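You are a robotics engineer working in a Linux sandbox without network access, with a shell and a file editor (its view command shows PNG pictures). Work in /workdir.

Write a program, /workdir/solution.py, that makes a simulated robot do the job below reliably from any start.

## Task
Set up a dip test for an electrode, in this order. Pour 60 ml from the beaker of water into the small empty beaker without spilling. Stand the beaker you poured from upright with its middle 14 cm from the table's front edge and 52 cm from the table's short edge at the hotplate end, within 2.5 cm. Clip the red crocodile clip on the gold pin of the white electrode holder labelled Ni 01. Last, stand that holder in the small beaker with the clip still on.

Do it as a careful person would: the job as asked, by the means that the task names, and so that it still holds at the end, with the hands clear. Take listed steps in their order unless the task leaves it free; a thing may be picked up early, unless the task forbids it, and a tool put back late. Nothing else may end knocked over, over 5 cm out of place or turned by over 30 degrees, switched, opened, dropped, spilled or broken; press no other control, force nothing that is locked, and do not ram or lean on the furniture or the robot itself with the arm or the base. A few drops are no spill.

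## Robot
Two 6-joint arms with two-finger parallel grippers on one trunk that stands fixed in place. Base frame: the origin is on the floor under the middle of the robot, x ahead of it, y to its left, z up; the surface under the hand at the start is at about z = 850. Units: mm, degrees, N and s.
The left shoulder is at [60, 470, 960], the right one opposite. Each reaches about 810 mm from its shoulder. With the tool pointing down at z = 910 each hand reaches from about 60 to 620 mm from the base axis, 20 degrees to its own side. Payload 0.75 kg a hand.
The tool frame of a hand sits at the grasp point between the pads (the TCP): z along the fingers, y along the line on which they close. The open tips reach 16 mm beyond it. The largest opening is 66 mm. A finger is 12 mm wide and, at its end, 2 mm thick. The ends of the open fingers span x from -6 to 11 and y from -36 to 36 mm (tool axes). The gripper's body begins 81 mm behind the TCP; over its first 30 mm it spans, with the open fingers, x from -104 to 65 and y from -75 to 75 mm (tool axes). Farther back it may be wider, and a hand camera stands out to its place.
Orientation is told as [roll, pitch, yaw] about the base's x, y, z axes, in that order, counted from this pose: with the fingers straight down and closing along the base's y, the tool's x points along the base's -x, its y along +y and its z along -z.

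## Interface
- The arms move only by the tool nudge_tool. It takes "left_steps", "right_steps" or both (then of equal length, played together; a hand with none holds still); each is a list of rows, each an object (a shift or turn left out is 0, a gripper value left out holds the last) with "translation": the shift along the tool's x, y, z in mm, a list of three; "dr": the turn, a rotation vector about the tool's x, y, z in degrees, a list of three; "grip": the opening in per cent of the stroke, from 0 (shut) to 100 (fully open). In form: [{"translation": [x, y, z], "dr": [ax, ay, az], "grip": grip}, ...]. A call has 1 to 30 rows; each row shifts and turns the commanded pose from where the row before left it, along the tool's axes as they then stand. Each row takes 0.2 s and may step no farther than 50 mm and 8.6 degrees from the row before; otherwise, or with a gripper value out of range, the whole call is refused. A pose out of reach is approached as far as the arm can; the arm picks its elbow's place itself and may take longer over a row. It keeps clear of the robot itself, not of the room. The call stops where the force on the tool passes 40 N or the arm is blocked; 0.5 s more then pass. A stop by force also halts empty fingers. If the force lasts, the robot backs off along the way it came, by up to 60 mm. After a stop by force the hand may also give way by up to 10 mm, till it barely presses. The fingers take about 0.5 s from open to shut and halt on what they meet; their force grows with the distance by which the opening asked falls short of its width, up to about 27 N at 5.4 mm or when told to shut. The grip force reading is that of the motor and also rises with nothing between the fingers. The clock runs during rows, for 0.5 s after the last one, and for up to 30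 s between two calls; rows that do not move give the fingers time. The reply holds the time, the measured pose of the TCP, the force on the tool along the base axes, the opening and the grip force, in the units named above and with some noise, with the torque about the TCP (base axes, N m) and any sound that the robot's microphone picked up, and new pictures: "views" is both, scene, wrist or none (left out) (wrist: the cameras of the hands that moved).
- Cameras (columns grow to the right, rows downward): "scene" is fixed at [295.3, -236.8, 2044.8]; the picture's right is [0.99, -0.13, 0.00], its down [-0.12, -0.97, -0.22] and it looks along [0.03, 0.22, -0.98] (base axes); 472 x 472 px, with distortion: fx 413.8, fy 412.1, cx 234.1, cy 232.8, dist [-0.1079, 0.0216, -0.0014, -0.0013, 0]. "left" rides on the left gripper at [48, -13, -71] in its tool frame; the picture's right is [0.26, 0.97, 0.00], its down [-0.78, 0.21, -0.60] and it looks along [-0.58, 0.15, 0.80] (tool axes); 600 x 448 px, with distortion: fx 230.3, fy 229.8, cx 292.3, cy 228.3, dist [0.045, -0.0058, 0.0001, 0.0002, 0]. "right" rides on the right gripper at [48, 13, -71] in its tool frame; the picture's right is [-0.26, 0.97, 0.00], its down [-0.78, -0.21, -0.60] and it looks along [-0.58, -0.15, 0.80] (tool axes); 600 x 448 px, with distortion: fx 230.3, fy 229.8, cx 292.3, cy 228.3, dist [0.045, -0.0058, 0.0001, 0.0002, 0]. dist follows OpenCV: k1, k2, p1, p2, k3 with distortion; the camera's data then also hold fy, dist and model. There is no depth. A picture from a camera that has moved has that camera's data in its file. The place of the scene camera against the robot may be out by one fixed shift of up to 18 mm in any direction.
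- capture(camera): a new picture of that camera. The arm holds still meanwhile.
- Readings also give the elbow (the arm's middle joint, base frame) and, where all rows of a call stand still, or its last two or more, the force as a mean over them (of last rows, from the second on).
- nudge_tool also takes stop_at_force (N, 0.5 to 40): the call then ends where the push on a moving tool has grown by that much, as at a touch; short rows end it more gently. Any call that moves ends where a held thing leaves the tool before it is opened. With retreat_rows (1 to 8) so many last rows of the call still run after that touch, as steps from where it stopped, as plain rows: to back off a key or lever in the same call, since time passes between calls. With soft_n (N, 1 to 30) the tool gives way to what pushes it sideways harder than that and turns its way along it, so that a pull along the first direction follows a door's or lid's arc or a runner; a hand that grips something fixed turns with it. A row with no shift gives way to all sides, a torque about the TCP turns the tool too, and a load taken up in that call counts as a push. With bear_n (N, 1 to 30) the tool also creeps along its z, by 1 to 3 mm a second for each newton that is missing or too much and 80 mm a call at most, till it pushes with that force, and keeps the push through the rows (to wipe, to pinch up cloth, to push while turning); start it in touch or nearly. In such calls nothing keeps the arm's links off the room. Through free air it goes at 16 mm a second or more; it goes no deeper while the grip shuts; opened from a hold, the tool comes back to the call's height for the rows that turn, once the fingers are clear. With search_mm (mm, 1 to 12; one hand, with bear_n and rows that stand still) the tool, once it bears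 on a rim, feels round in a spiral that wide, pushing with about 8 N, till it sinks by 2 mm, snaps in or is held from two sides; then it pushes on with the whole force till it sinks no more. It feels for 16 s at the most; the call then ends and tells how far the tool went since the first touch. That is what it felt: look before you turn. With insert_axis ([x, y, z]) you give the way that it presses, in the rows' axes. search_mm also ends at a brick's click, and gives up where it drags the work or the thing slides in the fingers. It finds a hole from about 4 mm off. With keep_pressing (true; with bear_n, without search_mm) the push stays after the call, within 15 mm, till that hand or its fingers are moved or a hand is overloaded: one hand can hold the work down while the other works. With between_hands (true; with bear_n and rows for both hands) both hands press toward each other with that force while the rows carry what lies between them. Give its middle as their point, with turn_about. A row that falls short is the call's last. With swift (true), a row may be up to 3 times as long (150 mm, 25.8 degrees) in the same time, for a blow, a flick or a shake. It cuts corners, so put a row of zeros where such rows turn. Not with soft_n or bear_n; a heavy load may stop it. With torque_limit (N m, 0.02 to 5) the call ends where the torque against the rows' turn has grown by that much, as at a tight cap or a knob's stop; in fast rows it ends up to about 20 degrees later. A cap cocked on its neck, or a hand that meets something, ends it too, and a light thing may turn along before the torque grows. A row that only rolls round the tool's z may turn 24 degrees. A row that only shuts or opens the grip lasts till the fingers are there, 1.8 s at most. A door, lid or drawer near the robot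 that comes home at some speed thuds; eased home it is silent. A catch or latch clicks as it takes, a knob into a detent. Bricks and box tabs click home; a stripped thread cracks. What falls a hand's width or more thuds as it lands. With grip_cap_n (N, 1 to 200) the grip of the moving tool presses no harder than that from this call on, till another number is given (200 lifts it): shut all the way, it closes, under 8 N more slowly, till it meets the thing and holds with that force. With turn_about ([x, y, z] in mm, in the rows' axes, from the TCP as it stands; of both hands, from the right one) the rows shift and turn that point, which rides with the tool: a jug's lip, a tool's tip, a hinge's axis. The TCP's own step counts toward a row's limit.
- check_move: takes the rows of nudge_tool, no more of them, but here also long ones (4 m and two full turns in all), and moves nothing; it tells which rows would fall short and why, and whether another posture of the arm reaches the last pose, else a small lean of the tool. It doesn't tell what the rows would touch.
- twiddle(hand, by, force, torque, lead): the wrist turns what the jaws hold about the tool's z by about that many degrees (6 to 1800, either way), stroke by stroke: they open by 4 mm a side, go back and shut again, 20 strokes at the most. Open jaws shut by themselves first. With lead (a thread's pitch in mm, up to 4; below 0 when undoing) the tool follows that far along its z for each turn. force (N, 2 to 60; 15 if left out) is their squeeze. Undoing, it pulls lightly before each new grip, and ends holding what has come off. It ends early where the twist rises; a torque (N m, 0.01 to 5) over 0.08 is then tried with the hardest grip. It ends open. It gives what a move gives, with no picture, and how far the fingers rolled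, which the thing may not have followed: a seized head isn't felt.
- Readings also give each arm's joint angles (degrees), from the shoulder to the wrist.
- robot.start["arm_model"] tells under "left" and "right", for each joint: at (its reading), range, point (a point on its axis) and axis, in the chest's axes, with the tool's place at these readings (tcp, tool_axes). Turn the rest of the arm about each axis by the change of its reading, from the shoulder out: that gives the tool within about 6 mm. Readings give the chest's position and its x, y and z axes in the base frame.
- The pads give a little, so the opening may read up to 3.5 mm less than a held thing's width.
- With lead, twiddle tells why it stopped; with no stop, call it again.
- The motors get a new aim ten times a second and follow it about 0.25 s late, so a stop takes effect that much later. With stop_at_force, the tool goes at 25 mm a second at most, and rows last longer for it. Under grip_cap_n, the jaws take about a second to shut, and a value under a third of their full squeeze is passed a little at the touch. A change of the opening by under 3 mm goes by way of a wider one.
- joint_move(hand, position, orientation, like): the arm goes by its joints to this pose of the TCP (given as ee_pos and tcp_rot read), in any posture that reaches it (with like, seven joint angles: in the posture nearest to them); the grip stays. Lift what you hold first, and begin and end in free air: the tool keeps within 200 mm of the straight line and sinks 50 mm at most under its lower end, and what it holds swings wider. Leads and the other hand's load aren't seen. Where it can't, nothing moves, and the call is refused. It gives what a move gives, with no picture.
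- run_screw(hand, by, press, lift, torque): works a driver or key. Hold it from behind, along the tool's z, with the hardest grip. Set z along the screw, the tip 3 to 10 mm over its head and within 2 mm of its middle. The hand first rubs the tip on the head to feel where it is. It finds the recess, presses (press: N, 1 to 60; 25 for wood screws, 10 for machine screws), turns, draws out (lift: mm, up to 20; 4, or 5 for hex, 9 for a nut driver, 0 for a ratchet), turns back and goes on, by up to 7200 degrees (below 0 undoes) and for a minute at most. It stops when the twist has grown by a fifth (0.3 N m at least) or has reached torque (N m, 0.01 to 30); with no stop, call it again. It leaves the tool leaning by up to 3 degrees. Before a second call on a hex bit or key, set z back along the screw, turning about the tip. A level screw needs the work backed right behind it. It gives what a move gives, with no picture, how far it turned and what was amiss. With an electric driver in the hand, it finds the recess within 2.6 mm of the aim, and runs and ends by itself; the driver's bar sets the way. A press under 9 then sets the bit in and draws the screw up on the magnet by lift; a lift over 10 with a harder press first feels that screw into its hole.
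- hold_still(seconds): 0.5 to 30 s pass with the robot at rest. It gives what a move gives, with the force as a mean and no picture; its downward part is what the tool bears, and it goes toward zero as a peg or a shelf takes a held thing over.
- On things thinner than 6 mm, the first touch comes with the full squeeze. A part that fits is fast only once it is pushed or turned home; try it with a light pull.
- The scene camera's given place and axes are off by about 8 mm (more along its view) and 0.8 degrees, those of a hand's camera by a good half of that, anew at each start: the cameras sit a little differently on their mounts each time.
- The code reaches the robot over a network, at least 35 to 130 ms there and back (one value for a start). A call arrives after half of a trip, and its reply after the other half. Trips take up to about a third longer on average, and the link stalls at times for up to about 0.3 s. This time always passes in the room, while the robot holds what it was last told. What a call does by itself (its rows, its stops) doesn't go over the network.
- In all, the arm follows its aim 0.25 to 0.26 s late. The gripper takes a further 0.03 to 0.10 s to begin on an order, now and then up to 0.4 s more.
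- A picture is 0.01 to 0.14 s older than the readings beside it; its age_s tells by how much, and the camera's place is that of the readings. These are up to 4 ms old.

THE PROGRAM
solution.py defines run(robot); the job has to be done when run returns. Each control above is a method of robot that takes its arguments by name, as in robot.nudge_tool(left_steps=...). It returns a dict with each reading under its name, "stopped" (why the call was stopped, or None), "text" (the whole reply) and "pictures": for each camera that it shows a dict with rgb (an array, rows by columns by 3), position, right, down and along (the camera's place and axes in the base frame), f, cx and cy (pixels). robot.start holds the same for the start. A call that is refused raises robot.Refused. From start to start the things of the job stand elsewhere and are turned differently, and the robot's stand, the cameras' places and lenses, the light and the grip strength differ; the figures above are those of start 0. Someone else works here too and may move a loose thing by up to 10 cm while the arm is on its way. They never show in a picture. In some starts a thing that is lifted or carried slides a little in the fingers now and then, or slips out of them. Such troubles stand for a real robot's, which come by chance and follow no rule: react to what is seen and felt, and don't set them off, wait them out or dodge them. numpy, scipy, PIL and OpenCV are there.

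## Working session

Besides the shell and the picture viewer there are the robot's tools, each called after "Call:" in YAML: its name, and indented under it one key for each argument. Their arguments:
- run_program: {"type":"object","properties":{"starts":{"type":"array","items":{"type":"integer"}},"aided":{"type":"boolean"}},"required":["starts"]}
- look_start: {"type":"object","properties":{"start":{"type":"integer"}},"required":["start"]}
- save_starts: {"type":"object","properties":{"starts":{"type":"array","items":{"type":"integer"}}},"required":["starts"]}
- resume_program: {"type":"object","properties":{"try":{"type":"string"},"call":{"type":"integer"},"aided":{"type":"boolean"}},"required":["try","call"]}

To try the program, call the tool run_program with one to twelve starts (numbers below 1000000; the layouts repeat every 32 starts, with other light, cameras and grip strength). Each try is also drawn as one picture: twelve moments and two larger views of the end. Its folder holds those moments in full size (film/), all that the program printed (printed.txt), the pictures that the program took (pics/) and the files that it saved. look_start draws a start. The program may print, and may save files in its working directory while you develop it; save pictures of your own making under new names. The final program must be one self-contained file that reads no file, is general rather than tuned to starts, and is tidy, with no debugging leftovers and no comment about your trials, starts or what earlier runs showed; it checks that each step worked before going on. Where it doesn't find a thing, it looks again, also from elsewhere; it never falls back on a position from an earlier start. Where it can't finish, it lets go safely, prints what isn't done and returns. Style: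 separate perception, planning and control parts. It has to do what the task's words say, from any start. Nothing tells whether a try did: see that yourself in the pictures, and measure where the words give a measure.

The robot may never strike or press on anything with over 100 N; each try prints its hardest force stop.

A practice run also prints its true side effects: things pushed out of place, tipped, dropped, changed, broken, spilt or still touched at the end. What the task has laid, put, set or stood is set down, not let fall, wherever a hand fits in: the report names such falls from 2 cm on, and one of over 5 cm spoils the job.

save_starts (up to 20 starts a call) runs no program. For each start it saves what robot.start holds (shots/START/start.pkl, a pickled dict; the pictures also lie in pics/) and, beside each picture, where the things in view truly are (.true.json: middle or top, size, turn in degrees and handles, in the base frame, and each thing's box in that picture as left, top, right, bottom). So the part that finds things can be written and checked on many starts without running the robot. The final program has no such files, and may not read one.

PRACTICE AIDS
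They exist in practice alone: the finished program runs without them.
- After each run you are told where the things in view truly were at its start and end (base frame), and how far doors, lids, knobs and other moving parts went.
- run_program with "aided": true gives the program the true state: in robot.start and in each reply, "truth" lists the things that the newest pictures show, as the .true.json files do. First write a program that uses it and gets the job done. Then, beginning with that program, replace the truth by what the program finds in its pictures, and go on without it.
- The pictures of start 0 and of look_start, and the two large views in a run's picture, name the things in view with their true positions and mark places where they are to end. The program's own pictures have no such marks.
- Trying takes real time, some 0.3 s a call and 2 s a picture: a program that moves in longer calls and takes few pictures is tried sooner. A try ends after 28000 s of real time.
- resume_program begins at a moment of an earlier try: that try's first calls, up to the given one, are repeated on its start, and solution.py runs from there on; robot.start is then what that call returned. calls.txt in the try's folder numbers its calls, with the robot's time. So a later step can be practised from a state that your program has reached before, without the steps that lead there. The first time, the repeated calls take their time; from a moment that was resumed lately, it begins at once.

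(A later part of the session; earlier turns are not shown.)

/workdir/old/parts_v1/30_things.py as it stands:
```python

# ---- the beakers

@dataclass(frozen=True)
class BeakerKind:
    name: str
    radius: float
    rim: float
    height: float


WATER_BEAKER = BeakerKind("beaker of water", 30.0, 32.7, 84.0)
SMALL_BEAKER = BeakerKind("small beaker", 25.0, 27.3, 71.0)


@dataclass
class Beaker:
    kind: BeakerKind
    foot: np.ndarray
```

```bash
cd /workdir && cat parts/20_view.py parts/30_things.py
```

```text
# =============================================================== perception

class View:
    """A picture with its lens and the camera's pose."""

    def __init__(self, picture):
        self.rgb = np.ascontiguousarray(picture["rgb"])
        axes = np.column_stack([picture["right"], picture["down"], picture["along"]])
        self.pose = Pose(np.array(picture["position"], float), Rotation.from_matrix(axes).as_matrix())
        self.focal = np.array([picture["f"], picture.get("fy", picture["f"])], float)
        self.centre = np.array([picture["cx"], picture["cy"]], float)
        self.dist = np.array(picture.get("dist", np.zeros(5)), float)
        self.grey = cv2.cvtColor(self.rgb, cv2.COLOR_RGB2GRAY).astype(np.float32)
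        self.free = np.ones(self.grey.shape, np.uint8)

    def pixels_of(self, local):
        """Pixels of points in the camera's own frame; far outside for those it can't see."""
        depth = np.maximum(local[..., 2], 1e-6)
        x, y = local[..., 0] / depth, local[..., 1] / depth
        unseen = x * x + y * y > 3.2
        r2 = np.minimum(x * x + y * y, 3.2)
        k1, k2, p1, p2, k3 = self.dist
        gain = 1 + r2 * (k1 + r2 * (k2 + r2 * k3))
        bent = np.stack([x * gain + 2 * p1 * x * y + p2 * (r2 + 2 * x * x),
                         y * gain + p1 * (r2 + 2 * y * y) + 2 * p2 * x * y], -1)
        return np.where(unseen[..., None], -1000.0, bent * self.focal + self.centre)

    def project(self, points):
        return self.pixels_of(self.pose.local(points))

    def local_rays(self, pixels):
        lens = np.array([[self.focal[0], 0, self.centre[0]], [0, self.focal[1], self.centre[1]], [0, 0, 1]])
        flat = cv2.undistortPointsIter(np.asarray(pixels, float).reshape(-1, 1, 2), lens, self.dist,
                                       None, None, (cv2.TERM_CRITERIA_COUNT, 20, 0))[:, 0]
        return np.column_stack([flat, np.ones(len(flat))])

    def rays(self, pixels):
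        return self.local_rays(pixels) @ self.pose.rot.T

    def on_level(self, pixels, height):
        """Where the rays through these pixels meet the level plane this high above the table."""
        rays = self.rays(pixels)
        reach = (TABLE_Z + height - self.pose.pos[2]) / np.minimum(rays[:, 2], -1e-3)
        return self.pose.pos + rays * reach[:, None]

    def sees(self, points):
        """Which points lie in the picture and clear of the camera's own fingers."""
        return pick(self.free, self.project(points), cv2.INTER_NEAREST, cv2.BORDER_CONSTANT) > 0

    def sample(self, image, points):
        return pick(image, self.project(points))


def pick(image, pixels, how=cv2.INTER_LINEAR, border=cv2.BORDER_REPLICATE):
    """Values of an image at an array of pixels of any shape."""
    flat = pixels.reshape(-1, 2).astype(np.float32)
    padded = np.resize(flat, (math.ceil(len(flat) / 512), 512, 2))
    values = cv2.remap(image, padded, None, how, borderMode=border).reshape(-1, *image.shape[2:])
    return values[:len(flat)].reshape(pixels.shape[:-1] + image.shape[2:])


def blurred(image, sigma):
    return cv2.GaussianBlur(image, (0, 0), sigma)


def level_patch(centre, half, step, height):
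    """Points of a level square above the table: rows along x, columns along y."""
    ticks = np.arange(-half, half + step / 2, step)
    x, y = np.meshgrid(centre[0] + ticks, centre[1] + ticks, indexing="ij")
    return np.stack([x, y, np.full_like(x, TABLE_Z + height)], -1)


# ---- the hole lattice

def find_holes(view):
    """Pixels of the dark dots that look like the table's holes, and their contrast."""
    patch = level_patch(view.pose.pos, np.clip(2.6 * (view.pose.pos[2] - TABLE_Z), 240, 380), 1.0, 0)
    pixels = view.project(patch)
    top = pick(blurred(view.grey, 0.6), pixels)
    seen = pick(view.free, pixels, cv2.INTER_NEAREST, cv2.BORDER_CONSTANT)
    ground = cv2.medianBlur(top.astype(np.uint8), 15).astype(np.float32)
    dark = blurred(np.clip((ground - top) / (ground + 8), 0, 1), 1.5)
    peak = (dark == cv2.dilate(dark, np.ones((13, 13)))) & (dark > 0.07) & (dark > 3.2 * cv2.blur(dark, (17, 17)))
    rows, cols = np.nonzero(peak & (cv2.erode(seen, np.ones((11, 11)), borderValue=0) > 0))
    if len(rows) == 0:
        return np.empty((0, 2)), np.empty(0)
    offsets = np.arange(-4, 5)
    windows = dark[rows[:, None, None] + offsets[:, None], cols[:, None, None] + offsets]
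    weights = np.maximum(windows - 0.5 * dark[rows, cols][:, None, None], 0)
    points = patch[rows, cols]
    points[:, :2] += np.column_stack([weights.sum(2) @ offsets, weights.sum(1) @ offsets]) / weights.sum((1, 2))[:, None]
    return view.project(points), dark[rows, cols]


def table_spots(rays, camera):
    world = rays @ camera.rot.T
    return camera.pos[:2] + world[:, :2] * ((TABLE_Z - camera.pos[2]) / np.minimum(world[:, 2], -1e-3))[:, None]


def improve_camera(rays, nodes, camera, prior):
    """One step toward the camera pose that puts the rays on these points of the table."""
    spots = table_spots(rays, camera)
    arms = np.column_stack([spots, np.full(len(spots), TABLE_Z)]) - camera.pos
    slide = np.zeros((len(rays), 2, 3))
    slide[:, 0, 0] = slide[:, 1, 1] = 1
    slide[:, :, 2] = -arms[:, :2] / arms[:, 2:]
    jac = np.concatenate([slide, slide @ np.radians(np.stack([np.cross(a, arms) for a in np.eye(3)], -1))], 2)
    miss = spots - nodes
    sigma = 0.4 + (arms ** 2).sum(1) / abs(arms[:, 2]) / 600
    weight = 1 / np.sqrt(sigma ** 2 + (miss ** 2).sum(1) / 2)
    tie = np.array([0.01, 0.01, 0.1, 0.2, 0.2, 0.2])
    off = np.concatenate([camera.pos - prior.pos, rotation_vector(camera.rot @ prior.rot.T)])
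    change = -np.linalg.lstsq(np.vstack([(jac * weight[:, None, None]).reshape(-1, 6), np.diag(tie)]),
                              np.concatenate([(miss * weight[:, None]).ravel(), off * tie]), rcond=None)[0]
    return Pose(camera.pos + change[:3], rotation(change[3:]) @ camera.rot)


def grow_lattice(rays, seed, camera):
    """Match the dots to the lattice outward from one of them: the camera's pose and the matched dots."""
    camera = prior = camera.shifted(-np.append(table_spots(rays, camera)[seed], 0))
    for radius, slack in ((42, 5.5), (62, 4.5), (90, 4), (130, 3.5), (200, 3), (700, 3), (700, 2.5)):
        spots = table_spots(rays, camera)
        nodes = np.round(spots / HOLE_PITCH) * HOLE_PITCH
        good = (np.linalg.norm(spots - nodes, axis=1) < slack) & (np.linalg.norm(spots, axis=1) < radius)
        if good.sum() < 4:
            return camera, np.zeros(len(rays), bool)
        for _ in range(2):
            camera = improve_camera(rays[good], nodes[good], camera, prior)
    return camera, np.linalg.norm(table_spots(rays, camera) - nodes, axis=1) < 1.5


def pose_over_lattice(view):
    """The camera's pose that fits the holes, nearest to the view's own, and the pixels of these holes."""
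    pixels, contrast = find_holes(view)
    if len(pixels) < 12:
        return None, pixels[:0]
    rays = view.local_rays(pixels)
    spots = table_spots(rays, view.pose)
    gaps = abs(spots[:, None] - spots[None])
    long, short = gaps.max(2), gaps.min(2)
    neighbours = ((abs(long - HOLE_PITCH) < 4.5) & ((short < 4.5) | (abs(short - HOLE_PITCH) < 4.5))).sum(1)
    fits = [grow_lattice(rays, seed, view.pose) for seed in np.argsort(-(neighbours + contrast))[:5]]
    camera, matched = max(fits, key=lambda fit: fit[1].sum())
    if matched.sum() < max(14, 0.25 * len(pixels)):
        return None, pixels[:0]
    return camera.shifted(whole_steps(view.pose.pos - camera.pos)), pixels[matched]


# ---- the hand's own fingers

def finger_edges(opening):
    """The straight edges that outline each finger's end from its camera, in the tool frame."""
    near, far = np.array([8.7, opening / 2 + 1.7, 16.0]), np.array([-0.9, opening / 2 - 0.15, 16.0])
    edges = np.array([[near, near + [4.9, 10.5, -24.0]],
                      [far, far + [-12.3, 3.4, -35.0]],
                      [near - [0, 1.7, 0], far]])
    return np.concatenate([edges, edges * [1, -1, 1]])


def camera_shift_on_mount(views, mount):
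    """How far the camera sits off its mount pose, from pictures that show the open fingers."""
    edges = finger_edges(STROKE)
    shares = [np.linspace(0.15, 0.9, count) for count in (12, 12, 4) * 2]
    points = np.vstack([a + share[:, None] * (b - a) for (a, b), share in zip(edges, shares)])
    along = np.vstack([np.tile(unit(b - a), (len(share), 1)) for (a, b), share in zip(edges, shares)])
    logs = [np.log(view.grey + 15) for view in views]
    soft = {sigma: [blurred(image, sigma) for image in logs] for sigma in (2.5, 1.3, 0.9)}

    def search(centre, step, count, sigma):
        ticks = step * np.arange(-count, count + 1)
        shifts = centre + np.stack(np.meshgrid(ticks, ticks, ticks), -1).reshape(-1, 3)
        local = mount.local(points - shifts[:, None])
        pixels = views[0].pixels_of(local)
        tangent = views[0].pixels_of(local + along @ mount.rot) - pixels
        normal = sigma * tangent[..., ::-1] * [1, -1] / (np.linalg.norm(tangent, axis=-1, keepdims=True) + 1e-9)
        steps = [abs(pick(image, pixels + normal) - pick(image, pixels - normal)) for image in soft[sigma]]
        score = np.mean([np.sqrt(step / (step + 0.4)).mean(1) for step in steps], 0)
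        order = np.argsort(-score)
        return shifts[order], score[order]

    starts = []
    for shift in search(np.zeros(3), 1.4, 11, 2.5)[0][:300]:
        if len(starts) < 8 and all(norm(shift - other) > 3 for other in starts):
            starts.append(shift)
    fits = [search(search(start, 0.5, 4, 1.3)[0][0], 0.15, 4, 0.9) for start in starts]
    return max(fits, key=lambda fit: fit[1][0])[0][0]


def clear_of_fingers(view, mount, opening):
    """Mask of the picture's part that the hand's own fingers leave free."""
    free = np.ones(view.grey.shape, np.uint8)
    edges = finger_edges(opening)
    for near, far in (edges[:2], edges[3:5]):
        tips = view.pixels_of(mount.local([near[0], far[0]]))
        backs = view.pixels_of(mount.local([near[1], far[1]]))
        ends = [tip + 900 * unit(back - tip) for tip, back in zip(tips, backs)]
        corner = ends[0] + ends[1] - tips[0]
        cv2.fillPoly(free, [np.round([tips[0], ends[0], corner, ends[1], tips[1]]).astype(np.int32)], 0)
    return cv2.erode(free, np.ones((7, 7)), borderValue=0)



# ---- the beakers

@dataclass(frozen=True)
class BeakerKind:
    name: str
    radius: float
    rim: float
    lip: float
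    height: float


WATER_BEAKER = BeakerKind("beaker of water", 30.0, 32.7, 39.0, 84.0)
SMALL_BEAKER = BeakerKind("small beaker", 25.0, 27.3, 32.0, 71.0)


@dataclass
class Beaker:
    kind: BeakerKind
    foot: np.ndarray
    spout: float = 0.0
```

```bash
cd /workdir && cat parts/50_plan.py parts/60_arm.py
```

```text
# ================================================================= planning

def hand_points(opening):
    """Points on the outside of the gripper, in the tool frame."""
    points = []
    for back in np.linspace(0, 97, 17):
        xs = np.linspace(-1.5 - 0.36 * back, 9.5 + 0.22 * back + 0.15 * max(back - 35, 0), 6)
        for y in (opening / 2 + 0.09 * back, opening / 2 + 2 + 0.46 * back):
            points += [[x, side * y, 16 - back] for x in xs for side in (1, -1)]
    for z in (-81, -111):
        points += [[x, y, z] for x in np.linspace(-104, 65, 9) for y in np.linspace(-75, 75, 9)]
    points += [[x, y, -66] for x in (38, 60) for y in (-25, 0, 25)]
    points += [[*(50 * heading(angle))[:2], z] for angle in range(0, 360, 45) for z in (-140, -175, -210)]
    return np.array(points, float)


def beaker_points(kind):
    """Points on a beaker's outside, in its own frame."""
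    rings = [(kind.radius + 1, z) for z in np.linspace(0, kind.height - 8, 12)] + [(kind.rim + 1, kind.height)]
    return np.array([radius * heading(angle) + z * UP for radius, z in rings for angle in range(0, 360, 10)]
                    + [[kind.lip, 0, kind.height]])


def gap_to_beaker(points, beaker):
    """Least distance from the points to a standing beaker."""
    out = np.linalg.norm(points[..., :2] - beaker.foot[:2], axis=-1) - (beaker.kind.rim + 2)
    over = points[..., 2] - TABLE_Z - beaker.kind.height
    return float(np.where((out > 0) & (over > 0), np.hypot(out, over), np.maximum(out, over)).min())


def arm_points(calibration, q, hand):
    """Points on the outside of a forearm and of its hand at these joint readings."""
    _, joints, axes = calibration.chain.links(q)
    across = np.array([axes[2], np.cross(axes[2], axes[3])])
    girth = 48 * np.array([heading(angle)[:2] for angle in range(0, 360, 60)]) @ across
    forearm = np.linspace(joints[2], joints[3], 9)[:, None] + girth + calibration.values[12:]
    return np.vstack([calibration.tool(q).apply(hand), forearm.reshape(-1, 3)])


def sampled(poses, step=12.0, angle=4.0):
    """Poses at short intervals along the straight lines through the given ones."""
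    samples = [poses[0]]
    for start, end in zip(poses, poses[1:]):
        distance, turn = start.gap(end)
        count = max(1, math.ceil(distance / step), math.ceil(turn / angle))
        samples += [start.toward(end, (index + 1) / count) for index in range(count)]
    return samples


def wrist_cost(postures):
    """Grows where the wrist is nearly straight, so that its joints must swing far."""
    return max(0.0, 25 - min(abs(q[4]) for q in postures)) / 8


@dataclass
class Space:
    """The room in which one arm may move, with what it has to keep clear of."""

    calibration: Calibration
    hand: np.ndarray
    other_arm: cKDTree
    beakers: list
    back: float
    floor: float = 25.0
    gap: float = 20.0

    def margin(self, q):
        """By how much the arm keeps its distances at these joint readings."""
        points = arm_points(self.calibration, q, self.hand)
        height = points[:, 2] - TABLE_Z
        return min(height.min() - self.floor,
                   np.maximum(self.back - points[:, 0], height - EQUIPMENT_HEIGHT).min(),
                   self.other_arm.query(points, distance_upper_bound=80)[0].min() - 30,
                   *[gap_to_beaker(points, beaker) - self.gap for beaker in self.beakers])

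    def allows(self, postures):
        return postures is not None and all(self.margin(q) >= 0 for q in postures)

    def line(self, poses, q):
        """Postures that take the tool smoothly through the poses from near q, or None."""
        postures = []
        for pose in sampled(poses):
            q = nearest(self.calibration.postures(pose), q)
            if q is None or (postures and abs(q - postures[-1]).max() > 20):
                return None
            postures.append(q)
        return postures

    def route(self, start, goal):
        """Postures to swing through on a free way from start to goal, or None."""
        least = min(0.0, self.margin(start) - 1)

        def free(a, b):
            return all(self.margin(q) >= least for q in np.linspace(a, b, 2 + int(abs((b - a) * [2, 2, 2, 1, 1, 1]).max() / 4)))

        for lift, fold in ((0, 0), (7, 0), (15, 0), (25, 0), (25, 25), (45, 35)):
            way = [start, *[q + [0, -lift, fold, 0, 0, 0] for q in (start, goal) if lift], goal]
            if all(self.calibration.chain.room(q) > 0 for q in way[1:]) and all(map(free, way, way[1:])):
                return way[1:]
        return None

    def hides(self, camera, target, radius):
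        """Whether the other arm stands in the cone from the camera to a ball around the target."""
        shares = np.linspace(0.1, 0.95, 12)
        return bool((self.other_arm.query(camera + shares[:, None] * (target - camera))[0] < 10 + shares * radius).any())

    def viewpoint(self, start, target, distances, cost, radius=30.0):
        """A route to a posture whose camera sees the target; cost rates the line of sight."""
        mount = self.calibration.mount()
        sight = rotation([0, -14, 0]) @ UP
        options = []
        for azimuth in range(-180, 180, 15):
            for lean in range(-80, 61, 10):
                rot = tool_rotation(azimuth, lean)
                for rank, distance in enumerate(distances):
                    camera = target - distance * rot @ sight
                    for q in self.calibration.postures(Pose(camera - rot @ (mount.pos * [1, 0, 1]), rot)):
                        effort = abs(q - start).max() / 120 + wrist_cost([q]) + max(0, 10 - self.calibration.chain.room(q)) / 5
                        options.append((cost(rot @ sight) + 0.7 * rank + effort, camera, q))
        for _, camera, q in sorted(options, key=lambda option: option[0]):
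            if self.margin(q) >= 0 and not self.hides(camera, target, radius):
                way = self.route(start, q)
                if way:
                    return way
        return None


# ================================================================== control

class Stopped(Failure):
    """The robot ended a move early."""


class Arm:
    """One arm: moves its tool along true poses, making up for the joints' play and sag."""

    ROW_TIME = 0.2
    PLAY = np.array([[-0.25, 0.25], [0.2, 2.3], [-0.1, 0.8], [-0.35, 0.35], [-0.35, 0.4], [-0.3, 0.3]])

    def __init__(self, robot, side):
        self.robot, self.side = robot, side
        self.chain = Chain(robot.start, side)
        self.take(robot.start)
        self.first_view = View(robot.start["pictures"][side])
        self.calibration = Calibration(self.chain, self.reading.inverse() @ self.first_view.pose)
        self.play = self.PLAY.copy()
        self.command = self.aim = None
        self.load = None
        self.fingers_known = False
        self.heard = ""

    # ---- readings

    def take(self, reply):
        self.reply = reply
        self.reading = Pose(np.array(reply[self.side + "_ee_pos"]), from_rpy(reply[self.side + "_tcp_rot"]))
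        self.q = self.joints_behind(self.reading)
        self.opening = reply[self.side + "_grip_width"]
        self.force = np.array(reply[self.side + "_wrist_force"])

    def joints_behind(self, reading):
        """The joint readings, refined by the finer reading of the tool's pose."""
        told = np.array(self.reply[self.side + "_joint angles"])[self.chain.used]
        tool, points, axes = self.chain.links(told)
        jac = np.vstack([np.radians(np.cross(axes, tool.pos - points)).T, 2 * axes.T, np.eye(6)])
        miss = np.concatenate([reading.pos - tool.pos, 2 * rotation_vector(reading.rot @ tool.rot.T), np.zeros(6)])
        return told + np.linalg.lstsq(jac, miss, rcond=None)[0]

    @property
    def pose(self):
        return self.calibration.tool(self.q)

    def outside(self, opening=None):
        """Points on the hand and on what it carries, in the tool frame."""
        hand = hand_points(self.opening if opening is None else opening)
        return hand if self.load is None else np.vstack([hand, self.load])

    def look(self):
        """A picture of the hand's camera, placed truly in the table frame."""
        return self.place(View(self.robot.capture(camera=self.side)["pictures"][self.side]))

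    def place(self, view):
        mount = self.calibration.mount()
        view.pose = self.pose @ mount
        if self.fingers_known:
            view.free = clear_of_fingers(view, mount, self.opening)
        camera, view.holes = pose_over_lattice(view)
        view.anchored = camera is not None
        if view.anchored:
            view.pose = camera
            self.calibration.add(self.q, camera, lasting=self.load is None)
        view.tool = view.pose @ self.calibration.mount().inverse()
        return view

    # ---- motion

    def take_command(self):
        """Command the posture that the arm has, so that later rows start from a known pose."""
        self.aim = self.q - self.play.mean(1)
        self.command = self.chain.forward(self.aim)
        like = np.zeros(7)
        like[self.chain.used] = self.aim
        self.take(self.robot.joint_move(hand=self.side, position=self.command.pos.tolist(),
                                        orientation=to_rpy(self.command.rot).tolist(), like=like.tolist()))

    def aims_for(self, postures):
        """Joint aims that drag the joints through these postures, and which way each joint last went."""
        held, aim, pushed = self.q, self.aim, np.zeros(6)
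        aims = []
        for q in postures:
            way = np.sign(q - held) * (abs(q - held) > [0.03, 0.04, 0.05, 0.12, 0.12, 0.2])
            aim = np.where(way > 0, q - self.play[:, 0], np.where(way < 0, q - self.play[:, 1], aim))
            held, pushed = np.where(way != 0, q, held), np.where(way != 0, way, pushed)
            aims.append(aim)
        return aims, pushed

    def learn_play(self, pushed):
        """Move the ends of each joint's dead band toward the lag that it now shows."""
        lag = self.q - self.aim
        if abs(lag - self.play.mean(1)).max() > 4:
            return
        for joint, (low, high) in enumerate(self.play):
            if lag[joint] < low - 0.3 or lag[joint] > high + 0.3:
                self.play[joint] += 0.6 * (lag[joint] - np.clip(lag[joint], low, high))
            if pushed[joint]:
                end = 0 if pushed[joint] > 0 else 1
                self.play[joint, end] += 0.5 * (lag[joint] - self.play[joint, end])
        self.play.sort(axis=1)

    def send(self, commands, grip=None, **options):
        """Play these commanded poses, one a row."""
        rows = []
        for command in commands:
            distance, angle = self.command.gap(command)
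            count = max(1, math.ceil(distance / 48), math.ceil(angle / 8.4))
            start = self.command
            for index in range(count):
                step = start.toward(command, (index + 1) / count)
                change = self.command.inverse() @ step
                rows.append({"translation": change.pos.tolist(), "dr": rotation_vector(change.rot).tolist()})
                self.command = step
        if grip is not None:
            rows[0]["grip"] = float(np.clip(100 * grip / STROKE, 0, 100))
        for first in range(0, len(rows), 30):
            self.take(self.robot.nudge_tool(**{self.side + "_steps": rows[first:first + 30]}, **options))
            self.heard += str(self.reply.get("heard") or "")
            if self.reply["stopped"]:
                reason = self.reply["stopped"]
                if "now the measured one" in reason:
                    self.command, self.aim = self.reading, self.q
                else:
                    self.take_command()
                raise Stopped(f"the {self.side} arm was {reason}")

    def follow(self, postures, **options):
        """Take the arm through these postures, one a row."""
        aims, pushed = self.aims_for(postures)
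        self.send([self.chain.forward(aim) for aim in aims], **options)
        self.aim = nearest(self.chain.inverse(self.command), self.q)
        self.learn_play(pushed)

    def trace(self, poses, **options):
        """Take the tool through these true poses, one a row."""
        postures = [self.q]
        for pose in poses:
            postures.append(nearest(self.calibration.postures(pose), postures[-1]))
            if postures[-1] is None:
                raise Failure(f"the {self.side} arm can't reach {pose.pos.round()}")
        self.follow(postures[1:], **options)

    def paced(self, durations):
        """For each row, the leg of the way and how far along it, starting and ending gently."""
        times = np.cumsum([0, *np.maximum(durations, 1e-3)])
        count = math.ceil(1.3 * times[-1] / self.ROW_TIME)
        shares = np.arange(1, count + 1) / count
        places = np.interp((shares - 0.3 * np.sin(2 * np.pi * shares) / (2 * np.pi)) * times[-1], times, np.arange(len(times)))
        legs = np.minimum(places.astype(int), len(durations) - 1)
        return zip(legs, places - legs)

    def move(self, *poses, speed=120.0, turn_speed=30.0, **options):
        """Go in straight lines through these poses."""
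        stops = [self.pose, *poses]
        durations = [max(distance / speed, angle / turn_speed) for distance, angle in map(Pose.gap, stops, stops[1:])]
        self.trace([stops[leg].toward(stops[leg + 1], share) for leg, share in self.paced(durations)], **options)

    def swing(self, postures, speed=220.0, turn_speed=40.0):
        """Go by the joints through these postures."""
        stops = [self.q, *postures]
        durations = []
        for start, end in zip(stops, stops[1:]):
            poses = [self.chain.forward(q) for q in np.linspace(start, end, 6)]
            distance, angle = 5 * np.max(list(map(Pose.gap, poses, poses[1:])), axis=0)
            durations.append(max(distance / speed, angle / turn_speed, abs(end - start).max() / 60))
        self.follow([stops[leg] + share * (stops[leg + 1] - stops[leg]) for leg, share in self.paced(durations)])

    def settle(self, pose, within=1.0, angle=1.0, tries=6):
        """Correct the tool's pose until it is this near."""
        for _ in range(tries):
            distance, turn = self.pose.gap(pose)
            if distance < within and turn < angle:
                break
            self.trace([pose])

    def grip(self, opening, **options):
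        self.send([self.command], grip=opening, **options)
```

```bash
cd /workdir && cat dev/dev_common.py dev/e10.py dev/util.py dev/sv.py dev/mkset.py
```

```text
import pickle
np.set_printoptions(precision=1,suppress=True,linewidth=170)
SH=np.array([12.5,-12.5,0])
def pack(d):
    d=dict(d); d['pictures']={k:dict(p,rgb=cv2.imencode('.png',p['rgb'])[1]) for k,p in (d.get('pictures') or {}).items()}; return d
def unpack(d):
    d=dict(d); d['pictures']={k:dict(p,rgb=cv2.imdecode(p['rgb'],1)) for k,p in d['pictures'].items()}; return d
REC=[]
REPLAY=None
class Spy:
    """dev: remembers the newest truth, records and replays"""
    def __init__(s,robot):
        s.r=robot; s.Refused=robot.Refused; s.truth={}; s.n=0; s.old=[]
        if REPLAY: s.old=pickle.load(open(f'/workdir/runs/{REPLAY[0]}/rec.pkl','rb'))[:REPLAY[1]+1]
        s.start=unpack(s.old[0][1]) if s.old else robot.start
        REC.append(('start',pack(s.start))); s.note(s.start)
    def note(s,d):
        for t in d.get('truth') or []:
            if t['name']=='electrode holder' and t['centre'][0]>700: continue
            s.truth[t['name']]=t
    def __getattr__(s,k):
        def f(**kw):
            s.n+=1
            if s.n<len(s.old):
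                assert s.old[s.n][0]==k,(s.n,k,s.old[s.n][0]); d=unpack(s.old[s.n][1])
                if s.n==len(s.old)-1: print('------ live from here')
            else: d=getattr(s.r,k)(**kw)
            REC.append((k,pack(d))); s.note(d)
            if d.get('stopped') or 'heard' in d.get('text',''): print('  !!',s.n,d.get('stopped'),d.get('heard'),[l for l in d['text'].split('\n') if 'heard' in l])
            return d
        return f
    def at(s,name): return np.array(s.truth[name]['centre'])+SH
VIEWS=[]
def keep(v,tag,**k):
    ok,b=cv2.imencode('.png',v.rgb)
    VIEWS.append(dict(tag=tag,png=b,pos=v.pose.pos,rot=v.pose.rot,focal=v.focal,centre=v.centre,dist=v.dist,free=np.packbits(v.free),tool=(v.tool.pos,v.tool.rot) if hasattr(v,'tool') else None,anchored=getattr(v,'anchored',None),**k)); return v
def dumpviews(): pickle.dump(VIEWS,open('views.pkl','wb')); pickle.dump(REC,open('rec.pkl','wb'))
SURVEY={'left':[((360,520,1070),75,10),((340,330,1080),-85,8),((480,330,1070),-100,8),((400,60,1060),-20,10),((350,190,1080),0,5)],
 'right':[((340,-250,1080),85,8),((480,-200,1060),100,10),((400,-60,1060),20,10),((380,-190,1070),0,5)]}
PARK={'left':((300,400,1070),-20,10),'right':((300,-400,1070),20,10)}
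def run(robot):
    try: go(Spy(robot))
    finally: dumpviews()
def go(rb):
    A={s:Arm(rb,s) for s in ('left','right')}; L,R=A['left'],A['right']
    beakers=[]
    def space(a,**k):
        o=L if a is R else R
        return Space(a.calibration,a.outside(),cKDTree(arm_points(o.calibration,o.q,o.outside())),beakers,700,**k)
    def goto(a,p,az,ln):
        q=nearest(a.calibration.postures(Pose(np.array(p,float),tool_rotation(az,ln))),np.array([0,0,90,0,90,0]))
        w=space(a,floor=110).route(a.q,q); a.swing(w)
    def look(a,tag): return keep(a.look(),tag,truth={k:dict(v) for k,v in rb.truth.items()},side=a.side)
    first={s:a.place(a.first_view) for s,a in A.items()}
    for a in (L,R): a.take_command()
    goto(R,*PARK['right'])
    for s,a in A.items():
        V=[first[s]]
        for p in SURVEY[s]: goto(a,*p); V.append(a.look())
        a.calibration.set_mount_shift(camera_shift_on_mount(V,a.calibration.nominal_mount)); a.fingers_known=True
        for v in V:
            q=[q for q,c in a.calibration.sightings if c is v.pose]
            if q: v.pose=v.pose.shifted(-whole_steps(a.calibration.misfit(q[0],v.pose,a.calibration.values)[:3]))
        sh=whole_steps(SH-a.calibration.values[12:]); a.calibration.shift_table(sh)
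        for v in V:
            v.pose=v.pose.shifted(sh); v.free=clear_of_fingers(v,a.calibration.mount(),a.opening); keep(v,'survey'+s,truth={k:dict(v) for k,v in rb.truth.items()},side=s)
        print(s,a.calibration.values,[len(v.holes) for v in V])
        beakers[:]=[Beaker(WATER_BEAKER,at_height(rb.at('rinse beaker'),0)),Beaker(SMALL_BEAKER,at_height(rb.at('small beaker'),0))]
        if a is L:
            for b in beakers:
                a.swing(space(a).viewpoint(a.q,at_height(b.foot,b.kind.height),[140,170],lambda d:math.degrees(math.acos(-d[2]))/10)); look(a,'top'+b.kind.name[0])
            goto(a,*PARK[s])
        else:
            b=beakers[1]
            a.swing(space(a).viewpoint(a.q,at_height(b.foot,40),[190,230],lambda d:abs(math.degrees(math.acos(-d[2]))-40)/10)); look(a,'watch')
            for n in ('electrode holder','red crocodile clip'):
                a.swing(space(a).viewpoint(a.q,rb.at(n),[150,190],lambda d:math.degrees(math.acos(-d[2]))/10)); look(a,'top'+n[0])
import json,cv2,numpy as np,sys
np.set_printoptions(precision=2,suppress=True,linewidth=170)
def loadpic(f):
    p=json.load(open(f.replace('.png','.json'))); p['rgb']=cv2.imread(f)[:,:,::-1].copy(); return p
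import glob,pickle,time
def load_parts(g,pat='[0-5]'):
    for f in sorted(glob.glob(f'/workdir/parts/{pat}*.py')): exec(compile(open(f).read(),f,'exec'),g)
def load_views(run,g):
    out=[]
    for d in pickle.load(open(f'/workdir/runs/{run}/views.pkl','rb')):
        rgb=cv2.imdecode(d['png'],1)
        v=g['View'](dict(rgb=rgb,position=d['pos'],right=d['rot'][:,0],down=d['rot'][:,1],along=d['rot'][:,2],f=d['focal'][0],fy=d['focal'][1],cx=d['centre'][0],cy=d['centre'][1],dist=d['dist']))
        v.free=np.unpackbits(d['free'])[:v.grey.size].reshape(v.grey.shape).copy(); v.tag=d['tag']; v.d=d; v.anchored=d['anchored']
        v.tool=g['Pose'](*d['tool']) if d['tool'] else None
        out.append(v)
    return out
def top(v,c,half,step,h,tick=5):
    ticks=np.arange(-half,half+step/2,step); x,y=np.meshgrid(c[0]+ticks,c[1]+ticks,indexing='ij')
    P=np.stack([x,y,np.full_like(x,850+h)],-1); im=v.sample(v.rgb[:,:,::-1].copy(),P).copy()
    for ax in (0,1):
      for t in np.arange(np.ceil((c[ax]-half)/tick)*tick,c[ax]+half,tick):
        i=int(round((t-c[ax]+half)/step))
        cv2.line(im,*(((0,i),(6,i)) if ax==0 else ((i,0),(i,6))),(0,255,255),1)
        if t%(2*tick)==0: cv2.putText(im,'%d'%t,(8,i+4) if ax==0 else (i-14,18),0,.38,(0,255,255),1)
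    return im
# sv.py run cols scale [x0 y0 x1 y1] -- patterns
import sys,re; sys.path.insert(0,'/workdir/dev')
from util import *; from mont import mont
load_parts(globals())
a=sys.argv[1:]; k=a.index('--'); V=load_views(a[0],globals())
if len(a)==k+1: print([(i,v.tag) for i,v in enumerate(V)]); sys.exit()
sel=[(i,v) for i,v in enumerate(V) if any(re.fullmatch(p,v.tag) or p==str(i) for p in a[k+1:])]
b=list(map(int,a[3:k])) or [0,0,999,999]
mont([v.rgb[b[1]:b[3],b[0]:b[2],::-1].copy() for i,v in sel],int(a[1]),'/workdir/view/a.png',float(a[2]),[f'{i} {v.tag}' for i,v in sel])
# re-anchor the survey data set -> dev/set.pkl
import sys; sys.path.insert(0,'dev')
from util import *
load_parts(globals()); np.set_printoptions(precision=1)
exec(open('parts/60_arm.py').read())
SH=np.array([12.5,-12.5,0])
for run in sorted(glob.glob('runs/01[67]*')):
    run=run[5:]; V=load_views(run,globals()); R=pickle.load(open(f'runs/{run}/rec.pkl','rb')); D=pickle.load(open(f'runs/{run}/views.pkl','rb'))
    class Rb: start=dict(R[0][1],pictures={k:dict(p,rgb=cv2.imdecode(p['rgb'],1)) for k,p in R[0][1]['pictures'].items()})
    for side in ('left','right'):
        a=Arm(Rb,side); qs=[]; T={}; Ts=[]
        for k,d in R:
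            if 't' in d: a.take(d)
            for t in d.get('truth') or []:
                if not(t['name']=='electrode holder' and t['centre'][0]>700): T[t['name']]=t
            if side in d['pictures']: qs.append(a.q); Ts.append(dict(T))
        W=[(i,v) for i,v in enumerate(V) if v.d['side']==side]; n=sum(v.tag.startswith('survey') for i,v in W); c=a.calibration
        c.begin(camera_shift_on_mount([v for i,v in W[:n]],c.nominal_mount),[(q,v.pose) for q,(i,v) in zip(qs,W[:n])])
        c.shift_table(whole_steps(SH-c.base_shift)); e=[]
        for q,(i,v),T in zip(qs,W,Ts):
            pred=c.tool(q)@c.mount(); D[i]['pos']=v.pose.pos+whole_steps(pred.pos-v.pose.pos); e.append(norm(D[i]['pos']-pred.pos)); D[i]['truth']=T
        print(run,side[0],c.base_shift[:2],c.values,np.array(e))
    pickle.dump(D,open(f'runs/{run}/views.pkl','wb'))
```

```bash
cd /workdir && cat dev/e7.py dev/e8.py dev/e9.py dev/mont.py
```

```text
VAR={(550,130):(1,2),(499,94):(1,8),(478,225):(1,25),(454,157):(0,25),(420,230):(0,8)}
def run(robot):
    try: go(Spy(robot))
    finally: dumpviews()
def go(rb):
    spout,rate=VAR[tuple(int(x) for x in rb.truth['rinse beaker']['centre'][:2])]
    L=prep(rb,'left'); R=prep(rb,'right')
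    R.move(Pose(np.array([330,-250,1050.]),tool_rotation(60,30)))
    yaw=rb.truth['rinse beaker']['yaw']
    az=yaw+50 if spout else -30; lean=60; H=36; REL=-50 if spout or yaw<-150 else 10
    Rg=tool_rotation(az,lean)
    c=rb.at('rinse beaker'); G=Pose(at_height(c,H),Rg)
    L.jump(G.shifted(-heading(az)*70+UP*90)); keep(L.look(),'pre')
    c=rb.at('rinse beaker'); G=Pose(at_height(c,H),Rg)
    L.move(G.shifted(-heading(az)*70+UP*90),G.shifted(-heading(az)*70)); keep(L.look(),'pre')
    c=rb.at('rinse beaker'); G=Pose(at_height(c,H),Rg)
    L.move(G.shifted(-heading(az)*45)); L.settle(G.shifted(-heading(az)*45))
    L.move(G,speed=25)
    L.grip(0); L.grip(0); v=keep(L.look(),'gripped'); print('variant',spout,rate,'grip',L.opening,'moved',rb.at('rinse beaker')-c)
    L.loaded=True
    B=L.pose.inverse()@Pose(at_height(rb.at('rinse beaker'),0),np.eye(3))
    L.move(L.pose.shifted(UP*70),speed=40); v=keep(L.look(),'lifted')
    s=rb.at('small beaker')
    W=camera_pose(R,at_height(s+heading(-135)*130,160),at_height(s,35))
    R.move(W.shifted(UP*40),W); keep(R.look(),'watch',small=s)
    s=rb.at('small beaker'); sb=Beaker(SMALL_BEAKER,at_height(s,0))
    d=heading(az+REL); axis=np.cross(UP,d); pts=np.vstack([hand_points(60),B.apply(beaker_points(WATER_BEAKER))]); r=38 if spout else 33
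    def pour(t):
        rot=rotation(axis*t); back=np.interp(t,[0,36,60],[45,6,6])
        for h in range(12,100):
            lip=at_height(s-d*back,71+h); T=Pose(lip-rot@(d*r+UP*84),rot)@B.inverse(); w=T.apply(pts)
            if gap_to_beaker(w,sb)>3 and w[:,2].min()>865: break
        return T
    L.move(pour(0),speed=50); L.move(*[pour(x) for x in (10,20,30)],speed=30,turn_speed=8); keep(L.look(),'L30'); L.settle(pour(30),2)
    rb.hold_still(seconds=1.5); keep(R.look(),'pour30',small=rb.at('small beaker'))
    ts=np.linspace(30,56,int(26/rate/0.2)+1)[1:]
    L.follow([pour(t) for t in ts]); keep(R.look(),'pour56',small=s)
    for k in range(2): rb.hold_still(seconds=1.0); keep(R.look(),f'held{k}',small=s)
    keep(L.look(),'L56'); print('tilt',rb.truth['rinse beaker']['tilt'],rb.at('small beaker')-s)
    L.move(*[pour(x) for x in np.linspace(56,0,7)[1:]],speed=100,turn_speed=30)
    rb.hold_still(seconds=2.0); keep(R.look(),'after',small=s)
def run(robot):
    try: go(Spy(robot))
    finally: dumpviews()
def show(rb,tag):
    for n in ('red crocodile clip','electrode holder'):
        t=rb.truth[n]; print('   ',tag,n[:9],rb.at(n)-[0,0,850],t['yaw'],t['tilt'],t['size'])
def go(rb):
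    L=prep(rb,'left'); R=prep(rb,'right')
    c=rb.at('red crocodile clip'); h=rb.at('electrode holder')
    tip=at_height(c+[-5.5,26.5,0],5.5)
    Rg=tool_rotation(90,0)
    G=Pose(at_height(tip+[5.5,-31+4,0],17.2),Rg)
    R.jump(G.shifted(UP*90)); R.grip(40); keep(R.look(),'above')
    W=camera_pose(L,at_height(tip+[-60,140,0],100),tip)
    L.move(W.shifted(UP*60),W); keep(L.look(),'L0')
    R.move(G.shifted(UP*20)); keep(R.look(),'low'); R.settle(G.shifted(UP*20),0.7)
    R.move(G,speed=20); R.settle(G,0.8); keep(R.look(),'at'); print('err',R.pose.pos-G.pos); keep(L.look(),'Lat'); show(rb,'at')
    for w in (0,):
        R.grip(w); R.grip(w); keep(R.look(),f'g{w}'); print(w,R.opening,R.reply['right_grasp_force']); show(rb,f'g{w}')
    keep(L.look(),'Lg')
    R.move(G.shifted(UP*40),speed=30); keep(R.look(),'lifted'); keep(L.look(),'Llifted'); show(rb,'lifted')
    pin=at_height(h+[-59,0,0],8)
    P=Pose(pin+[-27.5-6,-5.2,10.6],tool_rotation(0,0))
    W=camera_pose(L,at_height(pin+[-10,140,0],70),pin)
    L.move(W.shifted(UP*30),W)
    R.move(P.shifted(UP*40),speed=60); keep(R.look(),'over'); show(rb,'over')
    R.move(P,speed=30); keep(R.look(),'front'); R.settle(P,0.5,tries=10); keep(R.look(),'front'); keep(L.look(),'Lfront'); show(rb,'front'); print(R.pose.pos-P.pos)
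    print('call',rb.n)
    for k in (4,8,11,14,17,20):
        Q=P.shifted([k,0,0]); R.move(Q,speed=8); keep(R.look(),f'push{k}'); keep(L.look(),f'Lpush{k}'); print(k,R.pose.pos-Q.pos,R.force); show(rb,k)
    R.move(R.pose.shifted(np.array([-10.,0,0])),speed=8); keep(R.look(),'pull'); show(rb,'pull')
    R.grip(40); R.move(R.pose.shifted(UP*50),speed=30); keep(R.look(),'open'); keep(L.look(),'Lopen'); show(rb,'open')
def run(robot):
    try: go(Spy(robot))
    finally: dumpviews()
def show(rb,tag):
    for n in ('red crocodile clip','electrode holder'):
        t=rb.truth[n]; print('   ',tag,n[:9],rb.at(n)-[0,0,850],t['yaw'],t['tilt'],t['size'])
def go(rb):
    L=prep(rb,'left'); R=prep(rb,'right')
    c=rb.at('red crocodile clip'); h=rb.at('electrode holder')
    tip=at_height(c+[-5.5,26.5,0],5.5)
    Rg=tool_rotation(90,0)
    G=Pose(at_height(tip+[5.5,-31+4,0],17.2),Rg)
    R.jump(G.shifted(UP*90)); R.grip(40); keep(R.look(),'above')
    W=camera_pose(L,at_height(tip+[-60,140,0],100),tip)
    L.move(W.shifted(UP*60),W); keep(L.look(),'L0')
    R.move(G.shifted(UP*20)); keep(R.look(),'low'); R.settle(G.shifted(UP*20),0.7)
    R.move(G,speed=20); R.settle(G,0.8); keep(R.look(),'at'); print('err',R.pose.pos-G.pos); keep(L.look(),'Lat'); show(rb,'at')
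    for w in (0,):
        R.grip(w); R.grip(w); keep(R.look(),f'g{w}'); print(w,R.opening,R.reply['right_grasp_force']); show(rb,f'g{w}')
    keep(L.look(),'Lg')
    R.move(G.shifted(UP*40),speed=30); keep(R.look(),'lifted'); keep(L.look(),'Llifted'); show(rb,'lifted')
    pin=at_height(h+[-59,0,0],8)
    P=Pose(pin+[-27.5-6,-5.2,10.6],tool_rotation(0,0))
    W=camera_pose(L,at_height(pin+[-10,140,0],70),pin)
    L.move(W.shifted(UP*30),W)
    R.move(P.shifted(UP*40),speed=60); keep(R.look(),'over'); show(rb,'over')
    R.move(P,speed=30); keep(R.look(),'front'); R.settle(P,0.5,tries=10); keep(R.look(),'front'); keep(L.look(),'Lfront'); show(rb,'front'); print(R.pose.pos-P.pos)
    print('call',rb.n)
    for k in (4,8,11,14,17,20):
        Q=P.shifted([k,0,0]); R.move(Q,speed=8); keep(R.look(),f'push{k}'); keep(L.look(),f'Lpush{k}'); print(k,R.pose.pos-Q.pos,R.force); show(rb,k)
    R.move(R.pose.shifted(np.array([-10.,0,0])),speed=8); keep(R.look(),'pull'); show(rb,'pull')
    R.grip(40); R.move(R.pose.shifted(UP*50),speed=30); keep(R.look(),'open'); keep(L.look(),'Lopen'); show(rb,'open')
    print('call',rb.n)
    h=rb.at('electrode holder'); s=rb.at('small beaker')
    cap=at_height(h+[-32.5,-0.5,0],7.5); Rg=tool_rotation(181,-33)
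    G=Pose(cap-Rg@[4,0,11.8],Rg)
    W=camera_pose(L,at_height([300,260,0],170),at_height([420,0,0],90)); R.move(R.pose.shifted(np.array([0,-120,60.]))); L.move(L.pose.shifted(np.array([-40,0,40.])),L.pose.shifted(np.array([-70,0,150.])),W)
    R.jump(G.shifted(UP*80),near=np.array([50,30,80,0,60,-130.])); print(R.q); keep(R.look(),'habove')
    R.move(G.shifted(UP*15)); keep(R.look(),'hlow'); R.settle(G.shifted(UP*15)); R.move(G,speed=20); R.settle(G); keep(R.look(),'hat')
    R.grip(0); R.grip(0); keep(R.look(),'hgrip'); print(R.opening); show(rb,'hgrip')
    H=R.pose.inverse()@Pose(cap+[91.5,0,-2],np.eye(3))
    R.move(R.pose.shifted(UP*110),speed=50); keep(R.look(),'hlift'); keep(L.look(),'Lhlift'); show(rb,'hlift')
    AZ=85; TILT=18
    Rf=tool_rotation(AZ,57+TILT)
    def at_tip(p): return Pose(p-Rf@H.pos,Rf)
    foot=at_height(s+heading(AZ)*4,3)
    q0=R.q.copy(); q1,m=R.calibration.joints(at_tip(foot+UP*85-heading(AZ)*70),np.array([45,30,80,-60,40,60.])); print(q0,q1,m)
    for k in range(3):
        R.move(*[R.calibration.tool(q0+(q1-q0)*(k+t)/3) for t in np.linspace(0.1,1,10)],speed=80,turn_speed=25); keep(R.look(),f'hturn{k}'); keep(L.look(),f'Lhturn{k}'); show(rb,'turn'); print(R.q)
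    R.move(at_tip(foot+UP*85),speed=50); keep(R.look(),'hover'); keep(L.look(),'Lhover'); show(rb,'hover'); s=rb.at('small beaker');foot=at_height(s+heading(AZ)*4,3)
    R.move(at_tip(foot+UP*10),speed=30); keep(R.look(),'hin'); R.move(at_tip(foot),speed=10); R.settle(at_tip(foot)); keep(R.look(),'hin'); keep(L.look(),'Lhin'); show(rb,'in')
    R.grip(22); R.grip(36);  keep(R.look(),'hopen'); keep(L.look(),'Lhopen'); show(rb,'open')
    R.move(R.pose.shifted(-Rf[:,2]*80),speed=30); keep(R.look(),'hback'); keep(L.look(),'Lhback'); show(rb,'back')
    rb.hold_still(seconds=5); keep(L.look(),'Lend'); show(rb,'end')
REPLAY=('013_start9',81)
import sys,cv2,numpy as np
def mont(files,cols,out,scale=1,labels=None):
    ims=[cv2.imread(f) if isinstance(f,str) else f for f in files]
    ims=[cv2.resize(i,None,fx=scale,fy=scale,interpolation=cv2.INTER_CUBIC if scale>1 else cv2.INTER_AREA) for i in ims]
    h=max(i.shape[0] for i in ims); w=max(i.shape[1] for i in ims)
    rows=(len(ims)+cols-1)//cols
    M=np.zeros((rows*h,cols*w,3),np.uint8)
    for k,i in enumerate(ims):
        r,c=divmod(k,cols); M[r*h:r*h+i.shape[0],c*w:c*w+i.shape[1]]=i
        if labels: cv2.putText(M,str(labels[k]),(c*w+3,r*h+14),0,0.5,(0,255,255),1)
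    cv2.imwrite(out,M)
if __name__=='__main__':
    out=sys.argv[1]; cols=int(sys.argv[2]); sc=float(sys.argv[3]); fs=sys.argv[4:]
    mont(fs,cols,out,sc,[f.split('/')[-1] if 'runs' in f else f for f in fs])
```

```bash
cd /workdir && python dev/sv.py 017_start3 4 0.8 -- '.*' && python - <<'E'
import pickle
D=pickle.load(open('runs/017_start3/views.pkl','rb'))
for k,v in D[-1]['truth'].items(): print(v)
E
```

```text
{'name': 'rinse beaker', 'centre': [444.0, 252.0, 892.0], 'size': [67.0, 65.0, 84.0], 'yaw': 39.0, 'tilt': 0, 'foot_top_z': [850.0, 934.0]}
{'name': 'small beaker', 'centre': [343.0, 26.0, 886.0], 'size': [56.0, 54.0, 71.0], 'yaw': 62.0, 'tilt': 0, 'foot_top_z': [850.0, 921.0]}
{'name': 'optical table front edge', 'top': [325.0, 80.0, 850.0], 'size': [1120.0, 250.0], 'yaw': -90.0}
{'name': 'red crocodile clip', 'centre': [471.0, -171.0, 855.0], 'size': [23.0, 11.0, 52.0], 'yaw': 0.0, 'tilt': 90, 'foot_top_z': [850.0, 861.0]}
{'name': 'electrode holder', 'centre': [391.0, -90.0, 856.0], 'size': [15.0, 15.0, 118.0], 'yaw': -90.0, 'tilt': 88, 'foot_top_z': [847.0, 866.0]}
{'name': 'red lead', 'centre': [545.0, -362.0, 852.0], 'corners': [[777.0, -364.0, 868.0], [768.0, -324.0, 858.0], [465.0, -196.0, 855.0], [473.0, -527.0, 852.0]], 'top_z': 868.0}
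{'name': 'notebook', 'centre': [330.0, -645.0, 856.0], 'size': [155.0, 210.0, 13.0], 'yaw': -94.0, 'tilt': 0, 'foot_top_z': [850.0, 863.0]}
{'name': 'glass dish', 'centre': [550.0, -585.0, 856.0], 'size': [70.0, 70.0, 12.0], 'yaw': -90.0, 'tilt': 0, 'foot_top_z': [850.0, 862.0]}
{'name': 'webcam', 'centre': [689.0, -348.0, 909.0], 'size': [76.0, 88.0, 118.0], 'yaw': -90.0, 'tilt': 0, 'foot_top_z': [850.0, 968.0]}
{'name': 'marker pen', 'centre': [495.0, -700.0, 859.0], 'size': [135.0, 20.0, 18.0], 'yaw': -84.0, 'tilt': 0, 'foot_top_z': [850.0, 868.0]}
{'name': 'heat knob', 'centre': [711.0, 453.0, 922.0], 'handles': [[710.0, 453.0, 924.0]], 'moves': 'turns', 'axis': [0.57, 0.0, -0.82], 'pivot': [716.0, 453.0, 915.0], 'now': 0.0, 'shut_open': [0.0, 280.0]}
{'name': 'stirring speed knob', 'centre': [711.0, 407.0, 922.0], 'handles': [[710.0, 407.0, 924.0]], 'moves': 'turns', 'axis': [0.57, 0.0, -0.82], 'pivot': [716.0, 407.0, 915.0], 'now': 0.0, 'shut_open': [0.0, 280.0]}
{'name': 'green crocodile clip', 'centre': [814.0, 378.0, 998.0], 'size': [29.0, 23.0, 49.0], 'yaw': -90.0, 'tilt': 0, 'foot_top_z': [973.0, 1023.0]}
{'name': 'purge tube', 'centre': [814.0, 478.0, 1049.0], 'corners': [[862.0, 494.0, 1129.0], [862.0, 494.0, 1129.0], [763.0, 447.0, 1029.0], [774.0, 430.0, 1023.0]], 'top_z': 1129.0}
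{'name': 'cell cap', 'centre': [845.0, 430.0, 1024.0], 'size': [36.0, 36.0, 25.0], 'yaw': -90.0, 'tilt': 0, 'foot_top_z': [1011.0, 1036.0]}
{'name': 'glass cell', 'centre': [858.0, 423.0, 988.0], 'size': [78.0, 162.0, 85.0], 'yaw': -90.0, 'tilt': 0, 'foot_top_z': [945.0, 1030.0]}
{'name': 'hotplate stirrer', 'centre': [805.0, 430.0, 1051.0], 'size': [154.0, 232.0, 402.0], 'yaw': -90.0, 'tilt': 0, 'foot_top_z': [850.0, 1252.0]}
{'name': 'cell stand', 'centre': [847.0, 433.0, 953.0], 'size': [133.0, 134.0, 20.0], 'yaw': -90.0, 'tilt': 0, 'foot_top_z': [943.0, 963.0]}
{'name': 'paper strip', 'centre': [771.0, -30.0, 850.0], 'corners': [[798.0, -302.0, 850.0], [799.0, 242.0, 850.0], [745.0, 242.0, 850.0], [744.0, -302.0, 850.0]], 'top_z': 851.0, 'own_corners': [[745.0, 242.0, 850.0], [744.0, -302.0, 850.0], [798.0, -302.0, 850.0], [799.0, 242.0, 850.0]], 'lies_open': 1.0}
{'name': 'purge tube connector', 'centre': [779.0, 430.0, 1019.0], 'size': [8.0, 13.0, 12.0], 'yaw': -90.0, 'tilt': 0, 'foot_top_z': [1012.0, 1025.0]}
{'name': 'potentiostat power button', 'centre': [789.0, -393.0, 904.0], 'handles': [[789.0, -393.0, 906.0]], 'moves': 'slides', 'axis': [0.0, 0.0, -1.0], 'now': -0.0, 'shut_open': [0.0, 2.0]}
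{'name': 'potentiostat run button', 'centre': [789.0, -425.0, 904.0], 'handles': [[789.0, -425.0, 906.0]], 'moves': 'slides', 'axis': [0.0, 0.0, -1.0], 'now': -0.0, 'shut_open': [0.0, 2.0]}
{'name': 'potentiostat', 'centre': [807.0, -445.0, 876.0], 'size': [158.0, 100.0, 52.0], 'yaw': -90.0, 'tilt': 0, 'foot_top_z': [850.0, 902.0]}
```

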